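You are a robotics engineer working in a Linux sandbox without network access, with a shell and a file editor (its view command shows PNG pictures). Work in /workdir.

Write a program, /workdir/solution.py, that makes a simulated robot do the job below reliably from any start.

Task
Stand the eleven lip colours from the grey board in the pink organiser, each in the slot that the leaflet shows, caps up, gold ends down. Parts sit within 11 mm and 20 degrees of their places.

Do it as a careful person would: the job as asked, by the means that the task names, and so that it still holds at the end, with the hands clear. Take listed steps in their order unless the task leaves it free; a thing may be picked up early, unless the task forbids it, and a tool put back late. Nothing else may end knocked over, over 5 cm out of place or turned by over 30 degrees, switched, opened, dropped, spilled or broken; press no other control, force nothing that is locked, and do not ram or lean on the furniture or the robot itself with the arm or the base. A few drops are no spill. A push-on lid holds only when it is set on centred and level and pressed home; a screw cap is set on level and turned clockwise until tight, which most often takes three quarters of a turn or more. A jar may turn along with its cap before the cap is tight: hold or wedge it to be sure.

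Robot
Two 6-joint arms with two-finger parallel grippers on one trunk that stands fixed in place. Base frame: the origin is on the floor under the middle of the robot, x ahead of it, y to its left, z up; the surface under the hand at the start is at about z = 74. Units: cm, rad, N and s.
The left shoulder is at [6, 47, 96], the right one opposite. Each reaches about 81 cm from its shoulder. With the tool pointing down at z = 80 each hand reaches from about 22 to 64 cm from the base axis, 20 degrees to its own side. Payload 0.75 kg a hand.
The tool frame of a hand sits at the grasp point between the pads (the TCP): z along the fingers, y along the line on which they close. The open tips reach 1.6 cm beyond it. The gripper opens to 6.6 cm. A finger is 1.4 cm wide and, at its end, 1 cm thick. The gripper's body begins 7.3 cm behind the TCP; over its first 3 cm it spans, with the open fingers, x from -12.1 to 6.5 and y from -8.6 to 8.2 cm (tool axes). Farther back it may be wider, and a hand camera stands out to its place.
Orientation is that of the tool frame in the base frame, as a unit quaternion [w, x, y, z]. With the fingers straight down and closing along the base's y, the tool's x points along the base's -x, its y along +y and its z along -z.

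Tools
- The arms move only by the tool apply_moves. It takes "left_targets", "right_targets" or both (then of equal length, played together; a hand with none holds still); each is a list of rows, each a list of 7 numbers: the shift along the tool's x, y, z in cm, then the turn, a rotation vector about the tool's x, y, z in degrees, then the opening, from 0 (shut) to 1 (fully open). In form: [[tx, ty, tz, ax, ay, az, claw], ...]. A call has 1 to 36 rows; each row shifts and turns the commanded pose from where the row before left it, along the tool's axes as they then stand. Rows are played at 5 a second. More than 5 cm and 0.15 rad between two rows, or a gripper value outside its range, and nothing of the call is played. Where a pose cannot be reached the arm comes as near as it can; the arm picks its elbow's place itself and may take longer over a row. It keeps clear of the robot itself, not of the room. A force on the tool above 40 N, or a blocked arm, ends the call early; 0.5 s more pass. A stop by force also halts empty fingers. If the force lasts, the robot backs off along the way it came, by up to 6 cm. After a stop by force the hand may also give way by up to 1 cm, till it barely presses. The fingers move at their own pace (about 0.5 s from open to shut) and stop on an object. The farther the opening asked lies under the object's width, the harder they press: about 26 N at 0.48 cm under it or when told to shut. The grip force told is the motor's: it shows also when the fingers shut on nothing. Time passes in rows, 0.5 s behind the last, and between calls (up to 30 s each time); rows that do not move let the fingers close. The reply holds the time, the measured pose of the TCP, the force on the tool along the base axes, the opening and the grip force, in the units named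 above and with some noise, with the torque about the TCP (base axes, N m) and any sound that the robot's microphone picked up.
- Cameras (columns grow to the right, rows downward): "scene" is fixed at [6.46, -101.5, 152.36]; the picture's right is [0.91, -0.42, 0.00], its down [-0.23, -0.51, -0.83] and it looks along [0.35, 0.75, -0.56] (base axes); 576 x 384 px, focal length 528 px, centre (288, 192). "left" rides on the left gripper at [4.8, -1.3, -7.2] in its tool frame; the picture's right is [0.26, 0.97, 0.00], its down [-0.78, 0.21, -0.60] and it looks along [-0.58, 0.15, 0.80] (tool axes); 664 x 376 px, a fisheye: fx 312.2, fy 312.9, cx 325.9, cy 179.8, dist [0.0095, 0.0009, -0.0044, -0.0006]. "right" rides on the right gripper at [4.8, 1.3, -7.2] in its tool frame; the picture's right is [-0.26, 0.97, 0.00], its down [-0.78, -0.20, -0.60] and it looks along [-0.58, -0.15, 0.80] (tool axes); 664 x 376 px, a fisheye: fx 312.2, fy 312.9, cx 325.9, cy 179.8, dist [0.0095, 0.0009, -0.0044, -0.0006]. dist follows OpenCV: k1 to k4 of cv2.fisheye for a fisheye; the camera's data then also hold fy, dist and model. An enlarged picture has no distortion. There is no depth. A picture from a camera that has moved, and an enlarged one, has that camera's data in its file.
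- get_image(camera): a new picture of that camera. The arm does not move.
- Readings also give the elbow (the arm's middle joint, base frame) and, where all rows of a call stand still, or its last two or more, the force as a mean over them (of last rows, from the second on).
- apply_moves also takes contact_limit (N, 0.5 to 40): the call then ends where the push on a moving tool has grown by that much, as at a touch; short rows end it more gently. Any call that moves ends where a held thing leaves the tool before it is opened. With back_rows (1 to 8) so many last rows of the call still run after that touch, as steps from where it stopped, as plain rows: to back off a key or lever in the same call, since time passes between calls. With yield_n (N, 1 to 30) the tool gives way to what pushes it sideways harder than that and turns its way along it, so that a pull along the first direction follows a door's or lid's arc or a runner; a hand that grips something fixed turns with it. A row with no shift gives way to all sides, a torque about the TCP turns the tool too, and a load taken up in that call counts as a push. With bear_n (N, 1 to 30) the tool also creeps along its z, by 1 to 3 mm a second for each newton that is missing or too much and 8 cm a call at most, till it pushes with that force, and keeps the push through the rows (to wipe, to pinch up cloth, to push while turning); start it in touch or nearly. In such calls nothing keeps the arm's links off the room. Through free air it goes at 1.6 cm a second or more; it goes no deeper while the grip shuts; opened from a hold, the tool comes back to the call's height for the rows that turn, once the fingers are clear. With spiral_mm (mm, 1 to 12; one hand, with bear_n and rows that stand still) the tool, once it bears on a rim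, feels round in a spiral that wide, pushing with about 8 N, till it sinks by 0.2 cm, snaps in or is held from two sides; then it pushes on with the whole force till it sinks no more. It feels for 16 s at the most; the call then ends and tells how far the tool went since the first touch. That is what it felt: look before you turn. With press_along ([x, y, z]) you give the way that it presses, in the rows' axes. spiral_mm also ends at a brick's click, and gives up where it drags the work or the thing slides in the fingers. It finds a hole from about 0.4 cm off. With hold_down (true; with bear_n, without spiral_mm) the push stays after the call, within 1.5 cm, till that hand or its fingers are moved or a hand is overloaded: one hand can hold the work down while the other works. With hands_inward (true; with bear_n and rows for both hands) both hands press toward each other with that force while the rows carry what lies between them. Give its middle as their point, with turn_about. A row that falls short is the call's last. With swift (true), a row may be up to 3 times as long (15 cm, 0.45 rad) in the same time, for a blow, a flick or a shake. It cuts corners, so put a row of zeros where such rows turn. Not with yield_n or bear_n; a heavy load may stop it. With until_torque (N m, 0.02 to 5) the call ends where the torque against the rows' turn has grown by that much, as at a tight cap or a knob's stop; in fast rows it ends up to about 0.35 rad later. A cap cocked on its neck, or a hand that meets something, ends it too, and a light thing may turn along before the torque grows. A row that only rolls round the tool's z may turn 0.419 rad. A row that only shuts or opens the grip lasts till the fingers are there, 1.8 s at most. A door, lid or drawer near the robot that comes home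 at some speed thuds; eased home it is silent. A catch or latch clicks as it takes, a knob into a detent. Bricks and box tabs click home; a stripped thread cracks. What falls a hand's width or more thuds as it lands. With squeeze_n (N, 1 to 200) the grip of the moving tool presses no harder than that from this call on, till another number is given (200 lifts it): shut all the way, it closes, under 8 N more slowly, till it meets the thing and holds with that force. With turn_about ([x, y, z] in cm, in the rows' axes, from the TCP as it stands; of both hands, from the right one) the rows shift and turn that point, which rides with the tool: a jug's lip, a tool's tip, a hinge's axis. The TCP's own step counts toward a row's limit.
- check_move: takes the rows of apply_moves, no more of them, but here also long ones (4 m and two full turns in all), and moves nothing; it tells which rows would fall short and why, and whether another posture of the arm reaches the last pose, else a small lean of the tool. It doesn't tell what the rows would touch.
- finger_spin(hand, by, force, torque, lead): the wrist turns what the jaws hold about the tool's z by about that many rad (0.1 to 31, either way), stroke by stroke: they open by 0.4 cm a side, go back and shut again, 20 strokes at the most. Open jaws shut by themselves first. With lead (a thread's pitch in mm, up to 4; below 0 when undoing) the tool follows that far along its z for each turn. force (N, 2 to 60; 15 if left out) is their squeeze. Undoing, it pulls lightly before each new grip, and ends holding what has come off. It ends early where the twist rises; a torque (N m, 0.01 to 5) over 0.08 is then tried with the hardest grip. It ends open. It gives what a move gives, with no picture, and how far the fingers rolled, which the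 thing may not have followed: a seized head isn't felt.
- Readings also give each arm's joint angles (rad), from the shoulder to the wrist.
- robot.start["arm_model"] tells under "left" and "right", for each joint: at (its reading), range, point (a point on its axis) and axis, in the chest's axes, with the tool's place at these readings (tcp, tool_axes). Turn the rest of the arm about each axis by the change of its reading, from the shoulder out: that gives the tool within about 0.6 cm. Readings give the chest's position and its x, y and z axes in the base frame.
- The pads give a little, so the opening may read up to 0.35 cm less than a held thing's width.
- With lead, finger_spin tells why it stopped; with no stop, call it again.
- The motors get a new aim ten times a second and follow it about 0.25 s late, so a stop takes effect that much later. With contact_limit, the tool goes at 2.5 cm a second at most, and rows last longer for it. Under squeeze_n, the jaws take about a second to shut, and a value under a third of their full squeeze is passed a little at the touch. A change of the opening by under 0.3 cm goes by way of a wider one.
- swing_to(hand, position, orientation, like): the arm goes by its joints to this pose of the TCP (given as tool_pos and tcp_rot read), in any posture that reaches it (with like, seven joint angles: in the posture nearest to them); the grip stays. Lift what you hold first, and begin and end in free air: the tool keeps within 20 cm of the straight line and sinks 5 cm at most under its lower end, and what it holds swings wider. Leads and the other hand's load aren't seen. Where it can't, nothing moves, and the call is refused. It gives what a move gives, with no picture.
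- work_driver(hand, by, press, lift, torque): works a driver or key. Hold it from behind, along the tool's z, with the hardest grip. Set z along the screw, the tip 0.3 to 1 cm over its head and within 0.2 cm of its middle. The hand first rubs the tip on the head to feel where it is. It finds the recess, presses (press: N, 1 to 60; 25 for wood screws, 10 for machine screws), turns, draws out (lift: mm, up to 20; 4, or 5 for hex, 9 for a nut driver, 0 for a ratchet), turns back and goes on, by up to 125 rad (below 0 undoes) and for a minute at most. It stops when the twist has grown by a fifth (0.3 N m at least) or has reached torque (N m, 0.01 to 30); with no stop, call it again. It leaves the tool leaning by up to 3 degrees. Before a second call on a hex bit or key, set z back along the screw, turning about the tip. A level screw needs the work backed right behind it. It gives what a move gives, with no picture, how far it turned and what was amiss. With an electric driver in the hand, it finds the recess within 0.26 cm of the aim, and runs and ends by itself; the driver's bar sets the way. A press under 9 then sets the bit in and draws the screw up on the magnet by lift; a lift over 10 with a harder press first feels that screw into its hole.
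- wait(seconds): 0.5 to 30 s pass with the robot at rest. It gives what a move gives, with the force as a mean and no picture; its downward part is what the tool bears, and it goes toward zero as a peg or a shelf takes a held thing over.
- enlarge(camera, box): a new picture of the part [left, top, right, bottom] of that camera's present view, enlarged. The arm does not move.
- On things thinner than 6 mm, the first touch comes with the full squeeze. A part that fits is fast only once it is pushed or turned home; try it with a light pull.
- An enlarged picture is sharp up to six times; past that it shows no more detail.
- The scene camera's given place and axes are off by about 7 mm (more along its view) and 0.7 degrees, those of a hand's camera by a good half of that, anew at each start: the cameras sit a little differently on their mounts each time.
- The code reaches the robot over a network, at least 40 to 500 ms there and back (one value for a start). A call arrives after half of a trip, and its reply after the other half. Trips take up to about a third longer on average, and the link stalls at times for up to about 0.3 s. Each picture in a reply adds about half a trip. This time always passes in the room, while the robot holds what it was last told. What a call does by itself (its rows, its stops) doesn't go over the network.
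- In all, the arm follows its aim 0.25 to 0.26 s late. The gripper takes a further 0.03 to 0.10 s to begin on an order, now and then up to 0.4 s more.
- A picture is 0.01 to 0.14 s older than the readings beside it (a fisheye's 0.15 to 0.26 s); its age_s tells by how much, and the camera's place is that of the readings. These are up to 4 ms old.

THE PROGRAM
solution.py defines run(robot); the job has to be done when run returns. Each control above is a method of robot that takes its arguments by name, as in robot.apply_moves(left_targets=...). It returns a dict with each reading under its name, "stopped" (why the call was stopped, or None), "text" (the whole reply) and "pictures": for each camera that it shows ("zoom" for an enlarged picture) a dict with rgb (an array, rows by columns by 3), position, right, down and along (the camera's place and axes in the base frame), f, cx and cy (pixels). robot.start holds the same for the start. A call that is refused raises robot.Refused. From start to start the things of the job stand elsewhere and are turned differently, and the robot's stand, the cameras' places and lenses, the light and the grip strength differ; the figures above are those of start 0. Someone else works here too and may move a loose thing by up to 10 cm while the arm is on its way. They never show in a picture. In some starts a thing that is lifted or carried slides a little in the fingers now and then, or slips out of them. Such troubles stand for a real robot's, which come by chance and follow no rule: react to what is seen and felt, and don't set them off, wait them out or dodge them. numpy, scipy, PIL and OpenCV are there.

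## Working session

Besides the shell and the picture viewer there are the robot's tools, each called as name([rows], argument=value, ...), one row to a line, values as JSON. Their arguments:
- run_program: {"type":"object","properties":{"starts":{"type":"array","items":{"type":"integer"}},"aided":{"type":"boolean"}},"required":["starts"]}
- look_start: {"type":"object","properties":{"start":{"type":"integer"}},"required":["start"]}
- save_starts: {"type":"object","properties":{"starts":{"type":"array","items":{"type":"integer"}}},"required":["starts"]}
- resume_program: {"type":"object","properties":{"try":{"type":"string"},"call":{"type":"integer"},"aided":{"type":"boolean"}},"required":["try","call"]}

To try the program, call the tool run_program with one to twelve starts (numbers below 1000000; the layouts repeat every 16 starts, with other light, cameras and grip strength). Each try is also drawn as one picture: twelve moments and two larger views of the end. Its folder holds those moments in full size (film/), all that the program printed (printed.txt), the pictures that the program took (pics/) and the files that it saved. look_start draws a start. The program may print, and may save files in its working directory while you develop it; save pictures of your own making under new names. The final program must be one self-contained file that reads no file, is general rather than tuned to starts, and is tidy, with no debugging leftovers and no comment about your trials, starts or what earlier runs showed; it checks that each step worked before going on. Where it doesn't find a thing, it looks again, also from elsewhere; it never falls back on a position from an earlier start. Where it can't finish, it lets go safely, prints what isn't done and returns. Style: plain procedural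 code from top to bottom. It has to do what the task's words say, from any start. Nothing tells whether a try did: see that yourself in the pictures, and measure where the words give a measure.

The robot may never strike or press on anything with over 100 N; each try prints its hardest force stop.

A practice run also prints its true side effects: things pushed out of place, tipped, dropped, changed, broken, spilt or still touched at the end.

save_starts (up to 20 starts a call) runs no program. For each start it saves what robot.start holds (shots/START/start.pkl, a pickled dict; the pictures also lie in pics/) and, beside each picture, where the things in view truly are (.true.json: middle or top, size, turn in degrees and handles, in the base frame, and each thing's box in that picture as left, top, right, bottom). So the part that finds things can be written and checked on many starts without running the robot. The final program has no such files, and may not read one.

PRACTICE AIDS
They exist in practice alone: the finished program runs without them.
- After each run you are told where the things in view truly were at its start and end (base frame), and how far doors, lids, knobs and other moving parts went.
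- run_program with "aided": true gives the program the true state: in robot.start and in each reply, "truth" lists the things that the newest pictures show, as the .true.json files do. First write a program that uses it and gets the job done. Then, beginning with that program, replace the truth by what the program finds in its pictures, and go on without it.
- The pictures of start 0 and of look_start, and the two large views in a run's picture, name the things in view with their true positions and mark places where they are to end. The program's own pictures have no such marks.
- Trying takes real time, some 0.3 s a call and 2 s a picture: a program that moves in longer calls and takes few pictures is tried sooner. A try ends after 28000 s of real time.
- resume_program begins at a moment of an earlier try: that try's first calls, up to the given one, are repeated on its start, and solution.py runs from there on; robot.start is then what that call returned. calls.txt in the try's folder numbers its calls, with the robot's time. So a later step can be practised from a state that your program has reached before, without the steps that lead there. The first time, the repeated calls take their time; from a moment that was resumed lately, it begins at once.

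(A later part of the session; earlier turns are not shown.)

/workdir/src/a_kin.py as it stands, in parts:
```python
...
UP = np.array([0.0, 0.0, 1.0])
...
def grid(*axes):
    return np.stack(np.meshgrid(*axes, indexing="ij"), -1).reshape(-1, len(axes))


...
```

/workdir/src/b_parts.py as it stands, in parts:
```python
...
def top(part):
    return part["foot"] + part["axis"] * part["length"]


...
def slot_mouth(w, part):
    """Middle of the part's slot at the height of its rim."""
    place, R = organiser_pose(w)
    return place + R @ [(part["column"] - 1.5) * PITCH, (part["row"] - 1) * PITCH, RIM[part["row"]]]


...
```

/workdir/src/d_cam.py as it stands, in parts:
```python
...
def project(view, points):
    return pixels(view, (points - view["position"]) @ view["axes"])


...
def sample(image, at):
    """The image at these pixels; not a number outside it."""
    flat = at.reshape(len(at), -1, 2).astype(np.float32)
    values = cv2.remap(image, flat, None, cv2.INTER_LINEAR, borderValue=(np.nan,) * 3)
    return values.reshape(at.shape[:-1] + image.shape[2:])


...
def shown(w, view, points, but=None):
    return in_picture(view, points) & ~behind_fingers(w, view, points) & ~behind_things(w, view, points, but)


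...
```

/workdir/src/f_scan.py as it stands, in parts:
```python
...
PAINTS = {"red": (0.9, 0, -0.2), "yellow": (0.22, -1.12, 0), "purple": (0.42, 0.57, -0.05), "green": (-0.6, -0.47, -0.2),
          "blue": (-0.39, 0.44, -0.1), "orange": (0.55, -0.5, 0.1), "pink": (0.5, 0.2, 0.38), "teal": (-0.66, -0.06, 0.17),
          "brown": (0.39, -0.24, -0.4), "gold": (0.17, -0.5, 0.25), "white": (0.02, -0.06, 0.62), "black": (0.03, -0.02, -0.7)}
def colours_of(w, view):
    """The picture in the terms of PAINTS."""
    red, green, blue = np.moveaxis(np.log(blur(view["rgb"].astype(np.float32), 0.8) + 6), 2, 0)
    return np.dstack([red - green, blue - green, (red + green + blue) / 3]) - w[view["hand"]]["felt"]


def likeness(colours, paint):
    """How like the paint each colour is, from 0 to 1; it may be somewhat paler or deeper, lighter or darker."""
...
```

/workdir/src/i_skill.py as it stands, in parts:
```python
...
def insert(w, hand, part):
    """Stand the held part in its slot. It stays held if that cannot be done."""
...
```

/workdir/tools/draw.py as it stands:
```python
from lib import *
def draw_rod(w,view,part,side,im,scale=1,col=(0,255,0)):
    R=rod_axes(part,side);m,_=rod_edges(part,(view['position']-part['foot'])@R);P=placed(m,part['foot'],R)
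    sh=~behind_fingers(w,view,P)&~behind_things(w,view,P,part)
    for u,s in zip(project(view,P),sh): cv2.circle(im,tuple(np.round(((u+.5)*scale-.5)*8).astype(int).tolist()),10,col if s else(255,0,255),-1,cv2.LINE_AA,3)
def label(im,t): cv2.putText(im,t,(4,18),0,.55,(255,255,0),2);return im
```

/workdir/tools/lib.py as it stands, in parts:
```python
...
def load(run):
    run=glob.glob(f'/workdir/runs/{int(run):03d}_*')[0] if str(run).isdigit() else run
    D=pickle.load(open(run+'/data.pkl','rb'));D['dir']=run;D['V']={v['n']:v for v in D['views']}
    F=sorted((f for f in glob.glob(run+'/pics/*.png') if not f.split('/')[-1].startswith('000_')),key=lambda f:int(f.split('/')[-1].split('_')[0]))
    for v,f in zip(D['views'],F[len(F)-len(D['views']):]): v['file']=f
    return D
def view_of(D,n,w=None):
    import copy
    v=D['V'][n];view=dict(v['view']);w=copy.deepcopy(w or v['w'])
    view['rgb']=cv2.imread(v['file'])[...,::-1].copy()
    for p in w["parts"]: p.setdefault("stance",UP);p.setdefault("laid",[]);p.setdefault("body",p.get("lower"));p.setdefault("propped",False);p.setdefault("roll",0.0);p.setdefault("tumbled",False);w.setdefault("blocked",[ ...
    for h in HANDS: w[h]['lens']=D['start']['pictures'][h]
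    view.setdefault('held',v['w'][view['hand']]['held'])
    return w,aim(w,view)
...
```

View /tmp/m.png

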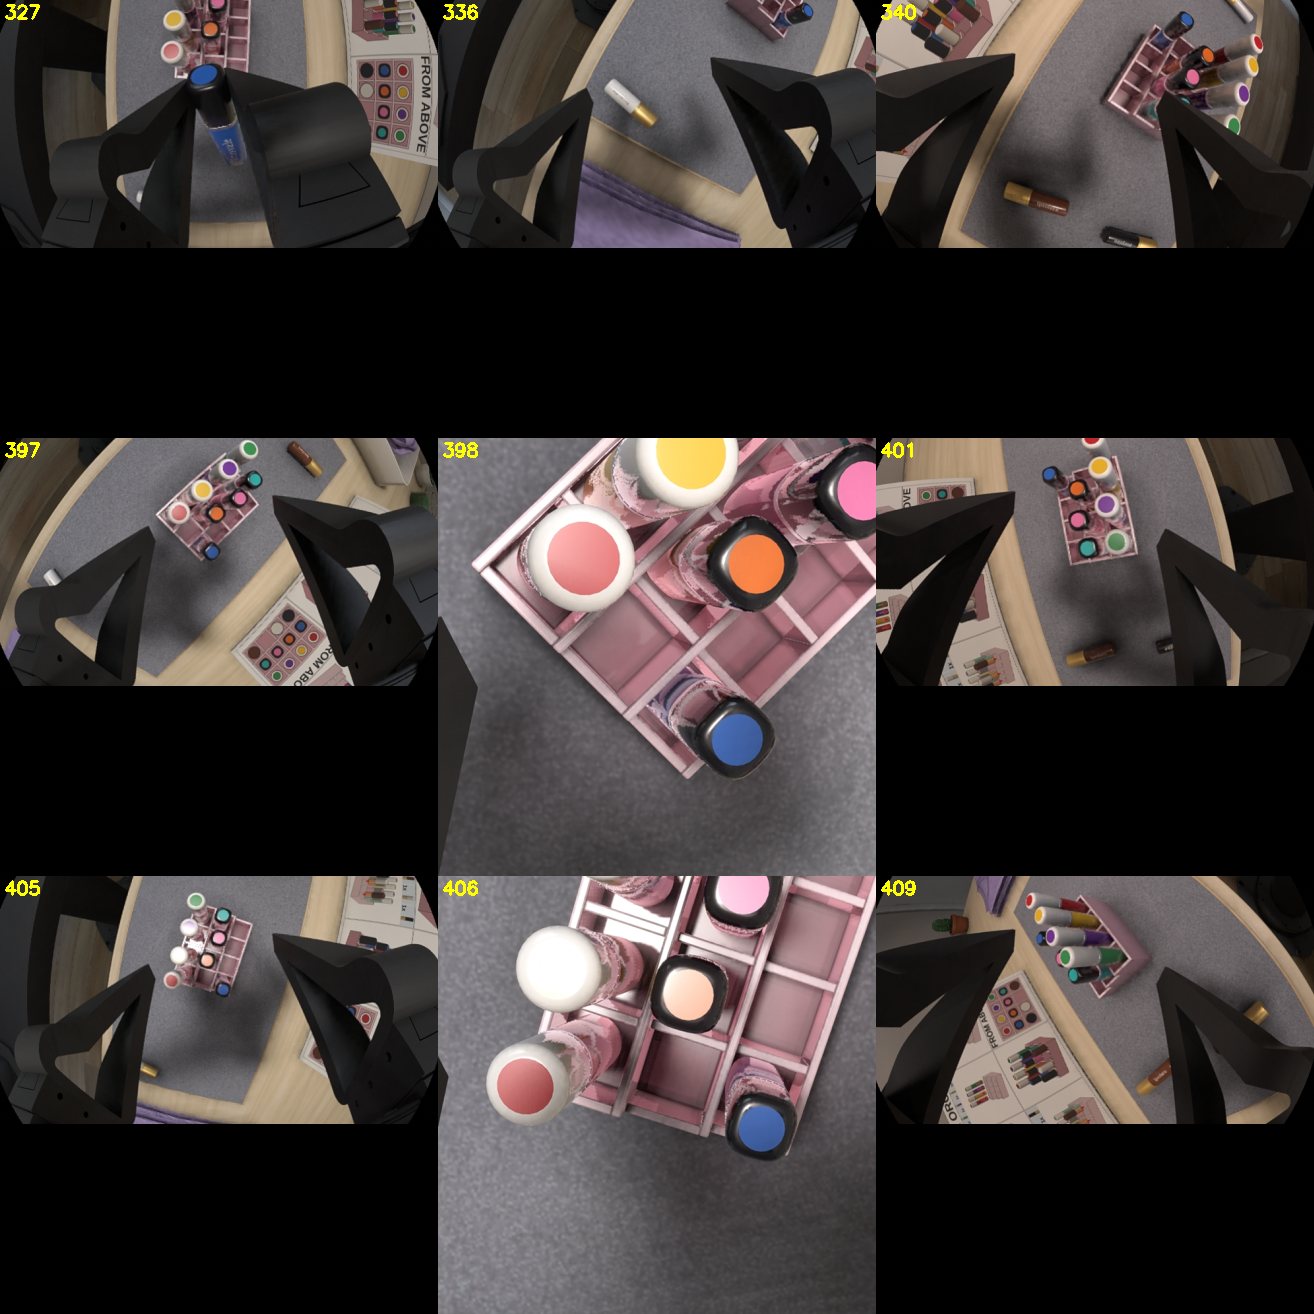

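```bash
cd /workdir; awk '{n=substr($1,2)+0; if(n>=392&&n<=505)print}' runs/021_start133/log.txt | grep -v "match_propped\|set_gap\|scan" | cut -c1-130 | head -75
```

```text
[392] make_move ===== brown lipstick lying 0.4s
[392] plan_move brown lipstick  0.94 right 45.0 None 0.1s
[396] fit_rod brown lipstick lying 0.62 top [-0.25  0.06 -0.08] foot [-0.39  0.07 -0.08] 0.4s
[398] nudge 77.39 [0.27 0.16 0.43] [-5.4 -4.   1.1] 0.0s
[399] nudge 77.39 [0.05 0.1  0.02] [0.7 1.1 2. ] 0.0s
[400] nudge 76.69 [0.12 0.08 0.11] [-7.7 -3.6  1.6] 0.0s
[402] pick brown lipstick True held 0.4s
[404] fit_organiser 1.16 [ 0.02  0.01 -0.  ] -0.12 0.1s
[405] fit_rod brown lipstick held 0.58 top [-0.02  0.07 -0.86] foot [-0.04  1.91 -0.63] 0.4s
[407] come_to_slot True 0.99 [-20.   0.] 1.6 0.0s
[408] rims_in_place True 0.0s
[408] fit_organiser 0.27 [ 0.06  0.09 -0.01] 0.04 0.3s
[409] fit_rod brown lipstick held 0.61 top [ 0.    0.02 -0.02] foot [-0.    0.02 -0.02] 0.4s
[410] nudge 80.03 [ 0.2  -0.06  0.12] [-1.9 -3.1  1.5] 0.0s
[411] nudge 79.83 [0.28 0.09 0.26] [2.9 0.1 1.9] 0.0s
[412] nudge 79.68 [ 0.05  0.01 -0.17] [2.2 0.1 1.6] 0.0s
[413] nudge 78.48 [-0.18 -0.03  0.05] [-5.5 -4.5  2. ] 0.0s
[414] nudge 77.63 [0.5  0.09 0.7 ] [-5.8 -5.8  4.9] 0.0s
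[415] nudge 77.63 [0.51 0.1  0.68] [ 2.2 -2.5  7.6] 0.0s
[415] lower_into_slot False 0.0s
[418] fit_organiser 0.32 [ 0.11  0.75 -0.  ] 8.34 0.3s
[418] fit_organiser 0.14 [-2.36 -3.16 -0.  ] -9.41 0.4s
[418] fit_organiser 0.97 [1.94 1.85 0.  ] -0.78 0.2s
[418] search_organiser True [41.54 -0.55 74.73  0.77] 2.1s
[419] fit_rod brown lipstick held 0.61 top [-0.01 -0.03 -0.07] foot [-0.02  0.13 -0.07] 0.4s
[421] come_to_slot True 0.99 [-40.   0.] 1.6 0.0s
[422] rims_in_place True 0.0s
[422] fit_organiser 0.0 [0. 0. 0.] 0.0 0.0s
[423] fit_rod brown lipstick held 0.63 top [-0.    0.03  0.06] foot [-0.01 -0.09  0.06] 0.5s
[424] nudge 80.03 [-0.21 -0.33 -0.35] [ 0.4 -1.3 -3.2] 0.0s
[425] nudge 79.83 [0.11 0.34 0.51] [-7.7 -5.8 -0.6] 0.0s
[426] nudge 79.68 [0.21 0.4  0.48] [1.1 1.3 1. ] 0.0s
[427] nudge 79.58 [0.18 0.14 0.23] [0.9 0.3 1.5] 0.0s
[428] nudge 78.48 [0.04 0.15 0.28] [-5.2 -4.2  1.3] 0.0s
[429] nudge 77.63 [0.17 0.3  1.1 ] [-6.9 -4.7  8.3] 0.0s
[430] nudge 77.63 [0.22 0.34 1.05] [ 0.7 -0.7 15.6] 0.0s
[430] lower_into_slot False 0.0s
[433] fit_organiser 1.15 [-0.05  0.06  0.  ] 0.26 0.1s
[434] fit_rod brown lipstick held 0.62 top [-0.01 -0.04 -0.1 ] foot [ 0.01 -0.04 -0.1 ] 0.4s
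[436] come_to_slot True 0.99 [-40.   0.] 1.6 0.0s
[437] fit_organiser 0.0 [0. 0. 0.] 0.0 0.0s
[438] fit_rod brown lipstick held 0.63 top [-0.    0.    0.03] foot [0.   0.02 0.03] 0.4s
[439] nudge 80.03 [0.2  0.2  0.28] [-1.3 -0.9 -1.7] 0.0s
[440] nudge 79.83 [ 0.14 -0.21 -0.18] [-0.7 -1.1  0.8] 0.0s
[441] nudge 79.68 [-0.1  -0.06 -0.05] [-1.2 -0.7  0.4] 0.0s
[442] nudge 79.58 [-0.09 -0.09 -0.02] [-5.1 -4.7  0.1] 0.0s
[443] nudge 78.48 [-0.03  0.08  0.15] [-5.7 -4.9 -0.5] 0.0s
[444] nudge 77.63 [0.12 0.28 0.94] [-5.8 -5.5  5.9] 0.0s
[445] nudge 77.63 [-0.01 -0.2  -0.99] [-4.3 -5.1  0.2] 0.0s
[446] nudge 76.53 [0.18 0.17 0.27] [-6.7 -4.3  1.1] 0.0s
[447] fit_rod brown lipstick held 0.48 top [-0.    0.04  0.01] foot [-0.01 -0.04  0.01] 0.4s
[447] fit_rod brown lipstick held 0.54 top [-0.08  0.   -0.4 ] foot [-0.05 -0.19 -0.4 ] 0.4s
[447] lower_into_slot True 0.9s
[450] fit_rod brown lipstick standing 0.45 top [-0.04 -0.3   0.12] foot [-0.03  0.35  0.15] 0.3s
[450] stands brown lipstick False [0. 0.] 0.3s
[453] fit_organiser 1.54 [-0.5  -0.41 -0.  ] -2.27 0.1s
[454] fit_rod brown lipstick standing 0.36 top [-0.97  0.78 -0.1 ] foot [ 0.16 -0.28  0.06] 0.4s
[454] stands brown lipstick False [0. 0.] 0.4s
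[454] make_move ===== brown lipstick lost 8.3s
[456] fit_organiser 1.77 [-0.03 -0.06  0.  ] -0.21 0.1s
[457] fit_rod red gloss standing 0.82 top [0.13 0.09 0.01] foot [0.16 0.01 0.01] 0.4s
[457] stands red gloss True [0.01 0.01] 0.5s
[458] fit_rod yellow gloss standing 0.76 top [ 0.1   0.01 -0.  ] foot [ 0.1  -0.07 -0.  ] 0.4s
[458] stands yellow gloss True [0.01 0.  ] 0.4s
[459] fit_rod purple gloss standing 0.72 top [ 0.1  -0.18 -0.03] foot [ 0.08 -0.3  -0.03] 0.4s
[459] stands purple gloss True [ 0.01 -0.02] 0.4s
[460] fit_rod green gloss standing 0.68 top [-0.11 -0.04  0.05] foot [-0.07 -0.06  0.05] 0.4s
[460] stands green gloss True [-0.01 -0.  ] 0.4s
[461] fit_rod blue tint standing 0.68 top [ 0.18 -0.04  0.03] foot [ 0.18 -0.05  0.03] 0.4s
[461] stands blue tint True [ 0.03 -0.  ] 0.4s
[462] fit_rod orange tint standing 0.77 top [-0.04  0.11  0.01] foot [0.01 0.04 0.01] 0.4s
[462] stands orange tint True [-0.01  0.02] 0.4s
[463] fit_rod pink tint standing 0.75 top [-0.05  0.06 -0.03] foot [-0.1  -0.01 -0.03] 0.4s
[463] stands pink tint True [-0.01  0.01] 0.4s
[464] fit_rod teal tint standing 0.66 top [ 0.2   0.14 -0.15] foot [ 0.1   0.04 -0.14] 0.4s
```

```bash
cd /workdir && awk '{n=substr($1,2)+0; if(n>=270&&n<=398)print}' runs/021_start135/log.txt | grep -v "match_propped\|set_gap\|scan\|fit_organiser" | cut -c1-120 | head -100 | tail -85
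```

```text
[287] nudge 77.23 [0.04 0.06 0.28] [0.2 0.9 1.3] 0.0s
[288] nudge 76.53 [-0.22 -0.1  -0.23] [-7.7 -3.3  1.7] 0.0s
[290] pick blue tint True held 0.4s
[293] nudge 77.24 [-0.04  0.08  0.05] [-4.9 -2.7  1.6] 0.0s
[294] nudge 76.54 [ 0.08  0.13 -0.09] [-6.  -3.3  1.5] 0.0s
[296] make_move ===== blue tint lying 0.4s
[296] plan_move blue tint  0.77 right 55.0 None 0.1s
[299] fit_rod blue tint lying 0.64 top [-0.21 -0.    0.2 ] foot [-0.2   0.01  0.2 ] 0.5s
[301] nudge 77.3 [-0.19 -0.11 -0.1 ] [-2.3 -3.3  1.7] 0.0s
[302] nudge 76.6 [-0.14 -0.05 -0.16] [-3.6 -3.   1.6] 0.0s
[304] pick blue tint True held 0.5s
[307] fit_rod blue tint held 0.48 top [ 0.08 -0.32 -0.34] foot [ 0.14  1.92 -0.05] 0.5s
[310] fit_rod blue tint held 0.51 top [-0.02  0.   -0.02] foot [ 0.03  0.18 -0.02] 0.6s
[312] come_to_slot True 0.94 [0. 0.] 1.6 0.0s
[313] rims_in_place True 0.0s
[314] fit_rod blue tint held 0.51 top [-0.    0.05  0.02] foot [ 0.   -0.05  0.02] 0.6s
[314] fit_rod blue tint held 0.69 top [-0.04  0.21 -0.53] foot [-0.03  1.31 -0.46] 0.6s
[316] rims_in_place True 0.0s
[317] fit_rod blue tint held 0.64 top [-0.   -0.02 -0.01] foot [-0.01  0.05 -0.01] 0.6s
[318] nudge 81.12 [-0.09  0.1  -0.02] [-3.6 -3.2  0.4] 0.0s
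[319] nudge 80.92 [-0.03  0.13  0.16] [-1.6 -0.7  1.3] 0.0s
[320] nudge 80.77 [ 0.   -0.09 -0.21] [-5.7 -5.9 -0.6] 0.0s
[321] nudge 80.67 [-0.05 -0.06 -0.02] [-1.3 -1.  -2. ] 0.0s
[322] nudge 79.57 [0.02 0.03 0.15] [-6.1 -4.8 -0.6] 0.0s
[323] nudge 78.72 [0.05 0.26 0.61] [-4.7 -4.5  3.7] 0.0s
[324] nudge 78.72 [0.11 0.15 0.58] [-1.4 -0.5  7.9] 0.0s
[324] lower_into_slot False 0.0s
[328] fit_rod blue tint held 0.69 top [-0.    0.04 -0.31] foot [-0.02  0.32 -0.31] 0.5s
[330] come_to_slot True 1.0 [0. 0.] 1.6 0.0s
[332] fit_rod blue tint held 0.72 top [-0.    0.01 -0.  ] foot [-0.01  0.01 -0.  ] 0.6s
[333] nudge 81.12 [-0.32 -0.35 -0.34] [1.4 1.  1.3] 0.0s
[334] nudge 80.92 [-0.13  0.04  0.05] [-2.5 -1.4 -0.1] 0.0s
[335] nudge 80.77 [-0.13  0.04 -0.02] [-6.4 -4.2 -1.5] 0.0s
[336] nudge 80.67 [-0.07  0.1  -0.03] [-5.4 -3.6  0. ] 0.0s
[337] nudge 79.57 [ 0.01 -0.04  0.13] [-4.6 -3.6  0. ] 0.0s
[338] nudge 78.72 [0.12 0.19 0.32] [-4.9 -4.6  2.4] 0.0s
[339] nudge 77.62 [0.39 0.42 1.32] [-4.7 -4.5  9.6] 0.0s
[340] nudge 77.62 [0.43 0.39 1.32] [ 2.2  1.3 12.2] 0.0s
[340] lower_into_slot False 0.0s
[344] fit_rod blue tint held 0.7 top [ 0.    0.02 -0.07] foot [-0.01  0.01 -0.07] 0.6s
[346] come_to_slot True 1.0 [0. 0.] 1.6 0.0s
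[348] fit_rod blue tint held 0.71 top [-0.    0.    0.01] foot [-0.01  0.01  0.01] 0.6s
[349] nudge 81.11 [-0.05 -0.03 -0.17] [-6.3 -5.1 -1.8] 0.0s
[350] nudge 79.56 [ 0.04 -0.01  0.03] [-6.7 -4.6 -0.4] 0.0s
[351] nudge 78.71 [0.1  0.02 0.23] [-3.6 -4.2  0.6] 0.0s
[352] nudge 77.61 [0.36 0.52 1.27] [-4.1 -4.7  5.8] 0.0s
[353] nudge 77.61 [0.43 0.57 1.26] [-2.9 -2.1 10.5] 0.0s
[353] lower_into_slot False 0.0s
[355] STOPPED stopped in row 22 (right hand): the held thing left the tool; the commanded pose is now the measured one
[355] SOUND ['heard: thud']
[356] make_move ===== blue tint lost 6.6s
[359] fit_rod blue tint lying 0.66 top [-0.16 -0.    0.07] foot [ 0.06 -0.    0.07] 0.4s
[359] fit_rod blue tint lying-propped 0.11 top [ 0.34 -0.59  0.79] foot [-0.93 -1.57  0.94] 0.4s
[359] plan_move blue tint  0.77 right 55.0 None 0.1s
[362] fit_rod blue tint lying 0.68 top [ 0.01  0.03 -0.07] foot [-0.03  0.04 -0.07] 2.4s
[364] nudge 77.33 [-0.22 -0.29 -0.45] [-4.2 -4.7  0.8] 0.0s
[365] nudge 76.63 [ 0.   -0.08  0.05] [-4.8 -4.7  0.9] 0.0s
[367] pick blue tint True held 2.4s
[370] fit_rod blue tint held 0.66 top [ 0.04 -0.05  0.01] foot [0.05 0.27 0.02] 2.7s
[372] come_to_slot True 0.83 [0. 0.] 1.6 0.0s
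[373] rims_in_place True 0.0s
[374] fit_rod blue tint held 0.67 top [-0.   -0.02  0.03] foot [-0.01 -0.02  0.03] 2.6s
[375] nudge 81.11 [-0.13  0.01 -0.2 ] [-5.1 -3.5  1. ] 0.0s
[376] nudge 80.91 [ 0.16 -0.07  0.1 ] [-4.9 -3.3  0.2] 0.0s
[377] nudge 80.76 [-0.01  0.18  0.09] [-3.6 -2.7  1.1] 0.0s
[378] nudge 80.66 [-0.18 -0.03 -0.09] [ 1.3 -0.6  0.4] 0.0s
[379] nudge 79.56 [-0.01  0.1  -0.04] [-3.5 -2.9  1.3] 0.0s
[380] nudge 78.71 [-0.03  0.05  0.1 ] [-2.9 -1.7  1.8] 0.0s
[381] nudge 77.61 [0.4  0.06 0.55] [-6.7 -4.4  4.5] 0.0s
[382] nudge 77.61 [0.39 0.11 0.54] [0.1 0.  7.6] 0.0s
[382] lower_into_slot False 0.0s
[386] fit_rod blue tint held 0.68 top [ 0.01 -0.01  0.03] foot [-0.01  0.01  0.03] 2.7s
[388] come_to_slot True 0.83 [0. 0.] 1.6 0.0s
[389] rims_in_place True 0.0s
[390] fit_rod blue tint held 0.69 top [-0.   -0.    0.01] foot [-0.    0.01  0.01] 2.0s
[391] nudge 81.11 [-0.03 -0.03 -0.04] [-4.4 -2.4  1.1] 0.0s
[392] nudge 79.56 [ 0.16 -0.07  0.03] [-4.5 -3.   0.9] 0.0s
[393] nudge 78.71 [-0.07  0.23  0.08] [-2.9 -1.7  1.9] 0.0s
[394] nudge 77.61 [-0.1  -0.04 -0.12] [-4.9 -3.2 -0.3] 0.0s
[395] fit_rod blue tint held 0.72 top [-0.   -0.01  0.01] foot [ 0.   -0.02  0.01] 1.7s
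[395] lower_into_slot True 1.8s
[398] fit_rod blue tint standing 0.72 top [-0.1   0.17 -0.15] foot [-0.05 -0.   -0.15] 1.5s
[398] stands blue tint True [-0.01  0.02] 1.5s
[398] make_move ===== blue tint standing 16.1s
[398] plan_move black lipstick  0.88 left 90.0 [ 43.25  13.14 240.  ] 4.0s
```

```bash
cd /workdir && cat tools/fits.py | head -30; python tools/fits.py 021_start133 4 0.5 405 409 419 423 438 447 450 454
```

```text
import sys;sys.path.insert(0,'/workdir/tools')
from draw import *
# fits.py RUNDIR cols scale n... : overlays of logged rod fits (green) and priors (red) -> /tmp/m.png
D=load('/workdir/runs/'+sys.argv[1]);ims=[];s=float(sys.argv[3])
for n in map(int,sys.argv[4:]):
    w,v=view_of(D,n);im=cv2.resize(v['rgb'],None,fx=s,fy=s,interpolation=cv2.INTER_AREA);t=str(n)
    for f in D['fits']:
        if f['n']==n: draw_rod(w,v,f['fit'],f['side'],im,s);t+=f" {f['quality']:.2f}"
    if not D['V'][n]['zoom']:
        pl,R=organiser_pose(w)
        for u in project(v,placed(RIM_POINTS,pl,R)): cv2.circle(im,tuple(np.round((u+.5)*s-.5).astype(int).tolist()),1,(0,255,255),-1)
    ims.append(label(im,t))
sheet('/tmp/m.png',ims,int(sys.argv[2]))
```

View /tmp/m.png

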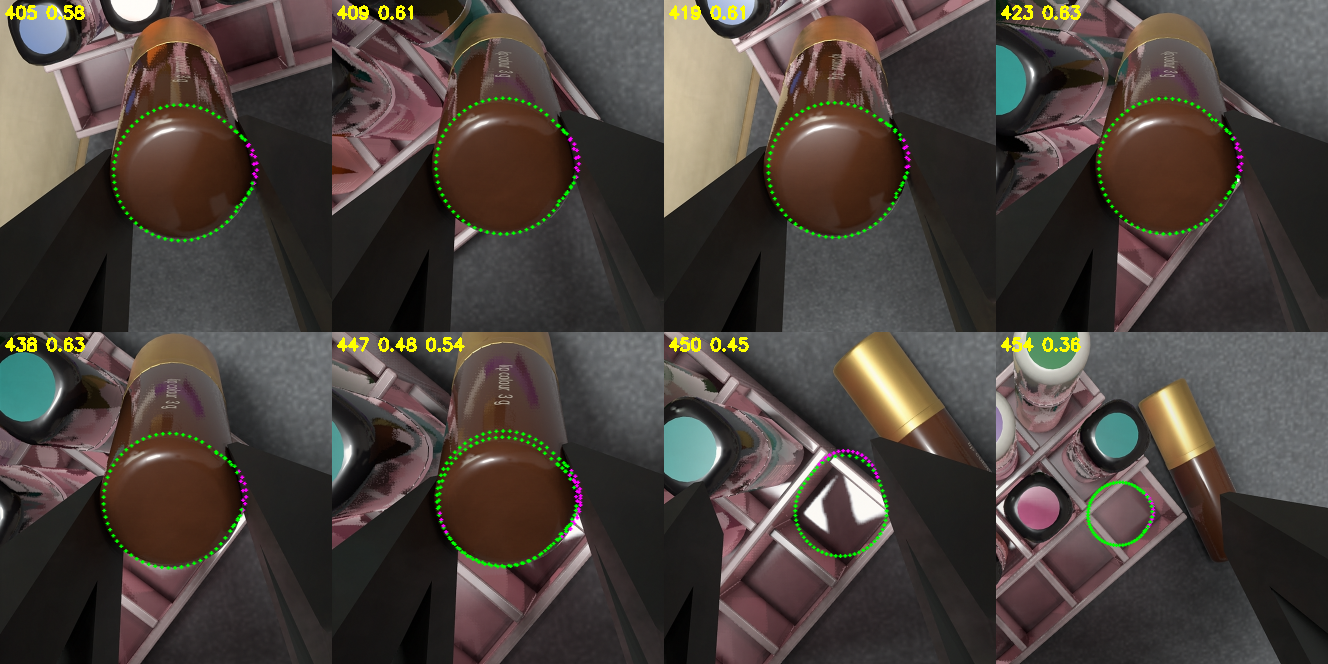

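```bash
cd /workdir && cat > tools/slides.py <<'E'
import re,glob,sys
# first in-hand fit after each pick: slide size, and what followed
for d in sorted(sum([glob.glob(f'/workdir/runs/{a}*/log.txt') for a in sys.argv[1:]],[])):
    cur=None
    for l in open(d):
        if ' pick ' in l and 'True' in l: cur=dict(f=[],B=0,n=l.split()[0],name=' '.join(l.split()[2:4]))
        if cur is None: continue
        m=re.search(r'fit_rod .* held\S* ([\d.]+) top \[(.*?)\] foot \[(.*?)\]',l)
        if m: cur['f'].append((float(m[1]),*map(float,m[3].split())))
        if 'lower_into_slot False' in l: cur['B']+=1
        if 'plan_move' in l: pass
        if '=====' in l:
            if cur['f'] and (max(abs(f[2]) for f in cur['f'])>0.8 or cur['B'] or max(abs(f[3]) for f in cur['f'])>0.6) and '138' not in d:
                print(d.split('/')[-2],cur['n'],cur['name'],'B',cur['B'],l.split()[-2],[(f[0],f[2],f[3]) for f in cur['f'] if abs(f[2])>0.4 or abs(f[3])>0.3][:4])
            cur=None
E
python tools/slides.py 014 015 020 021; grep -h "pick .* True" runs/0{14,15,20,21}*/log.txt | wc -l; grep -h "fit_rod .* standing" runs/0{20,21}_start{1[23][2-69],1[24][238],[67]?}/log.txt | awk '{print int($6*20)/20}' | sort -n | uniq -c
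```

```text
015_start32 [309] black lipstick B 1 standing []
015_start33 [364] blue tint B 1 standing [(0.5, 2.43, 0.31), (0.53, 1.48, 0.04), (0.61, 1.63, 0.01)]
015_start38 [379] brown lipstick B 1 standing [(0.69, 0.59, -0.05)]
020_start74 [424] white lipstick B 1 standing []
020_start76 [437] brown lipstick B 1 standing []
021_start133 [402] brown lipstick B 2 lost [(0.58, 1.91, -0.63), (0.54, -0.19, -0.4)]
021_start135 [304] blue tint B 3 lost [(0.48, 1.92, -0.05), (0.69, 1.31, -0.46), (0.69, 0.32, -0.31)]
021_start135 [367] blue tint B 1 standing []
586
      1 0.1
      1 0.35
      1 0.45
      9 0.55
     59 0.6
    135 0.65
    125 0.7
     59 0.75
     22 0.8
      5 0.85grep: runs/020_start1[23][2-69]/log.txt: No such file or directory
grep: runs/020_start1[24][238]/log.txt: No such file or directory
grep: runs/021_start[67]?/log.txt: No such file or directory
```

```bash
cd /workdir && python tools/fits.py 021_start135 4 0.5 307 310 314 317 328 332 348 370; python - <<'E'
import sys;sys.path.insert(0,'/workdir/tools')
from lib import *
for r,ns in (('021_start135',(307,310,314,317,328,332,348,370)),('021_start133',(405,409))):
  D=load('/workdir/runs/'+r)
  for n in ns:
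    h=D['V'][n]['w'][D['V'][n]['view']['hand']]['held'];print(n,h['foot'],h['axis'],np.degrees(np.arccos(-h['axis'][2])).round(),top(h))
E
```

```text
307 [-6.46  0.    5.45] [ 0.83  0.   -0.56] 56.0 [0.83 0.   0.53]
310 [-5.43  0.14  7.07] [ 0.66 -0.01 -0.75] 41.0 [0.37 0.08 0.46]
314 [-5.31  0.17  7.21] [ 0.64 -0.01 -0.77] 40.0 [0.36 0.06 0.47]
317 [-4.61  0.15  8.4 ] [ 0.54 -0.01 -0.84] 33.0 [0.18 0.02 1.02]
328 [-4.57  0.14  8.44] [ 0.54 -0.01 -0.84] 32.0 [0.15 0.02 1.02]
332 [-4.46  0.13  8.87] [ 0.51 -0.01 -0.86] 31.0 [0.02 0.03 1.3 ]
348 [-4.48  0.11  8.95] [ 0.51 -0.01 -0.86] 31.0 [0.01 0.02 1.38]
370 [-6.15 -0.    5.68] [ 0.82 -0.   -0.58] 55.0 [ 1.05 -0.    0.62]
405 [-4.31  0.    5.65] [ 0.71  0.   -0.7 ] 45.0 [1.02 0.   0.38]
409 [-3.42 -0.04  7.46] [ 0.52  0.   -0.86] 31.0 [ 0.46 -0.02  1.04]
```

View /tmp/m.png

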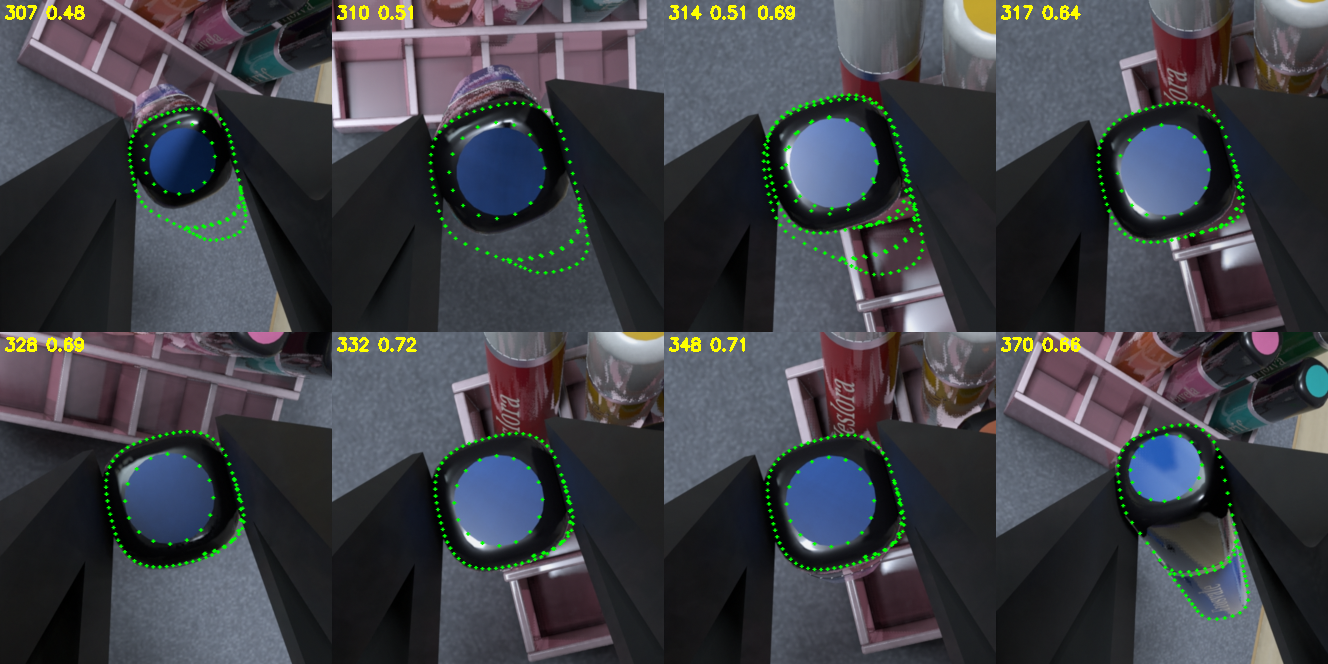

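```bash
cd /workdir && cat > /tmp/topcol.py <<'E'
import sys;sys.path.insert(0,'/workdir/tools')
from lib import *
from collections import defaultdict
A=defaultdict(list);B=defaultdict(list)
near=grid(*[np.linspace(-0.35,0.35,5)]*2,[0])
for d in sorted(glob.glob('/workdir/runs/02[01]_*')):
    if '138' in d or 'start68' in d: continue
    D=load(d)
    for f in D['fits']:
        if f['prior']['state']=='standing' and f['quality']>0.55:
            w,v=view_of(D,f['n']);p=f['fit'];C=colours_of(w,v)
            paint=p['paint'][p['kind']=='lipstick']
            c=sample(C,project(v,(top(p)+near)[:,None]))
            A[paint].append((likeness(c,paint).mean(),*np.nanmedian(c,(0,1))))
            taken={(q['row'],q['column']) for q in w['parts'] if q['state']=='standing'}
            for r in range(3):
              for k in range(4):
                m=slot_mouth(w,dict(row=r,column=k))-2.5*UP
                if (r,k) not in taken and (r,k)!=(p['row'],p['column']) and shown(w,v,(m+2.6*UP)[None])[0]:
                    c=sample(C,project(v,(m+2.6*UP+near)[:,None]))
                    for paint in PAINTS: B[paint].append(likeness(c,paint).mean())
for k,a in A.items():
    a=np.array(a);b=np.array(B[k]);print(k,len(a),'like>0.3:',(a[:,0]>0.3).mean().round(2),'med',np.median(a,0),'empty>0.3',(b>0.3).mean().round(2),len(b))
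E
python /tmp/topcol.py
```

```text
red 34 like>0.3: 0.88 med [0.78  nan  nan  nan] empty>0.3 0.0 394
yellow 33 like>0.3: 0.88 med [ 0.92  0.21 -1.2   0.19] empty>0.3 0.0 394
purple 33 like>0.3: 0.91 med [ 0.89  0.55  0.77 -0.01] empty>0.3 0.0 394
green 33 like>0.3: 0.91 med [ 0.89 -0.74 -0.52 -0.07] empty>0.3 0.0 394
blue 35 like>0.3: 0.86 med [ 0.93 -0.4   0.45 -0.02] empty>0.3 0.0 394
orange 40 like>0.3: 0.72 med [ 0.65  0.64 -0.71 -0.02] empty>0.3 0.0 394
pink 34 like>0.3: 0.97 med [0.99 0.57 0.25 0.4 ] empty>0.3 0.04 394
teal 33 like>0.3: 0.85 med [ 0.81 -0.94 -0.06  0.11] empty>0.3 0.0 394
black 32 like>0.3: 0.78 med [ 0.62  0.02 -0.02 -0.4 ] empty>0.3 0.0 394
white 32 like>0.3: 1.0 med [ 0.99  0.02 -0.06  0.66] empty>0.3 0.08 394
brown 32 like>0.3: 0.91 med [ 0.78  0.35 -0.2  -0.22] empty>0.3 0.0 394/tmp/topcol.py:14: RuntimeWarning: All-NaN slice encountered
  A[paint].append((likeness(c,paint).mean(),*np.nanmedian(c,(0,1))))
```

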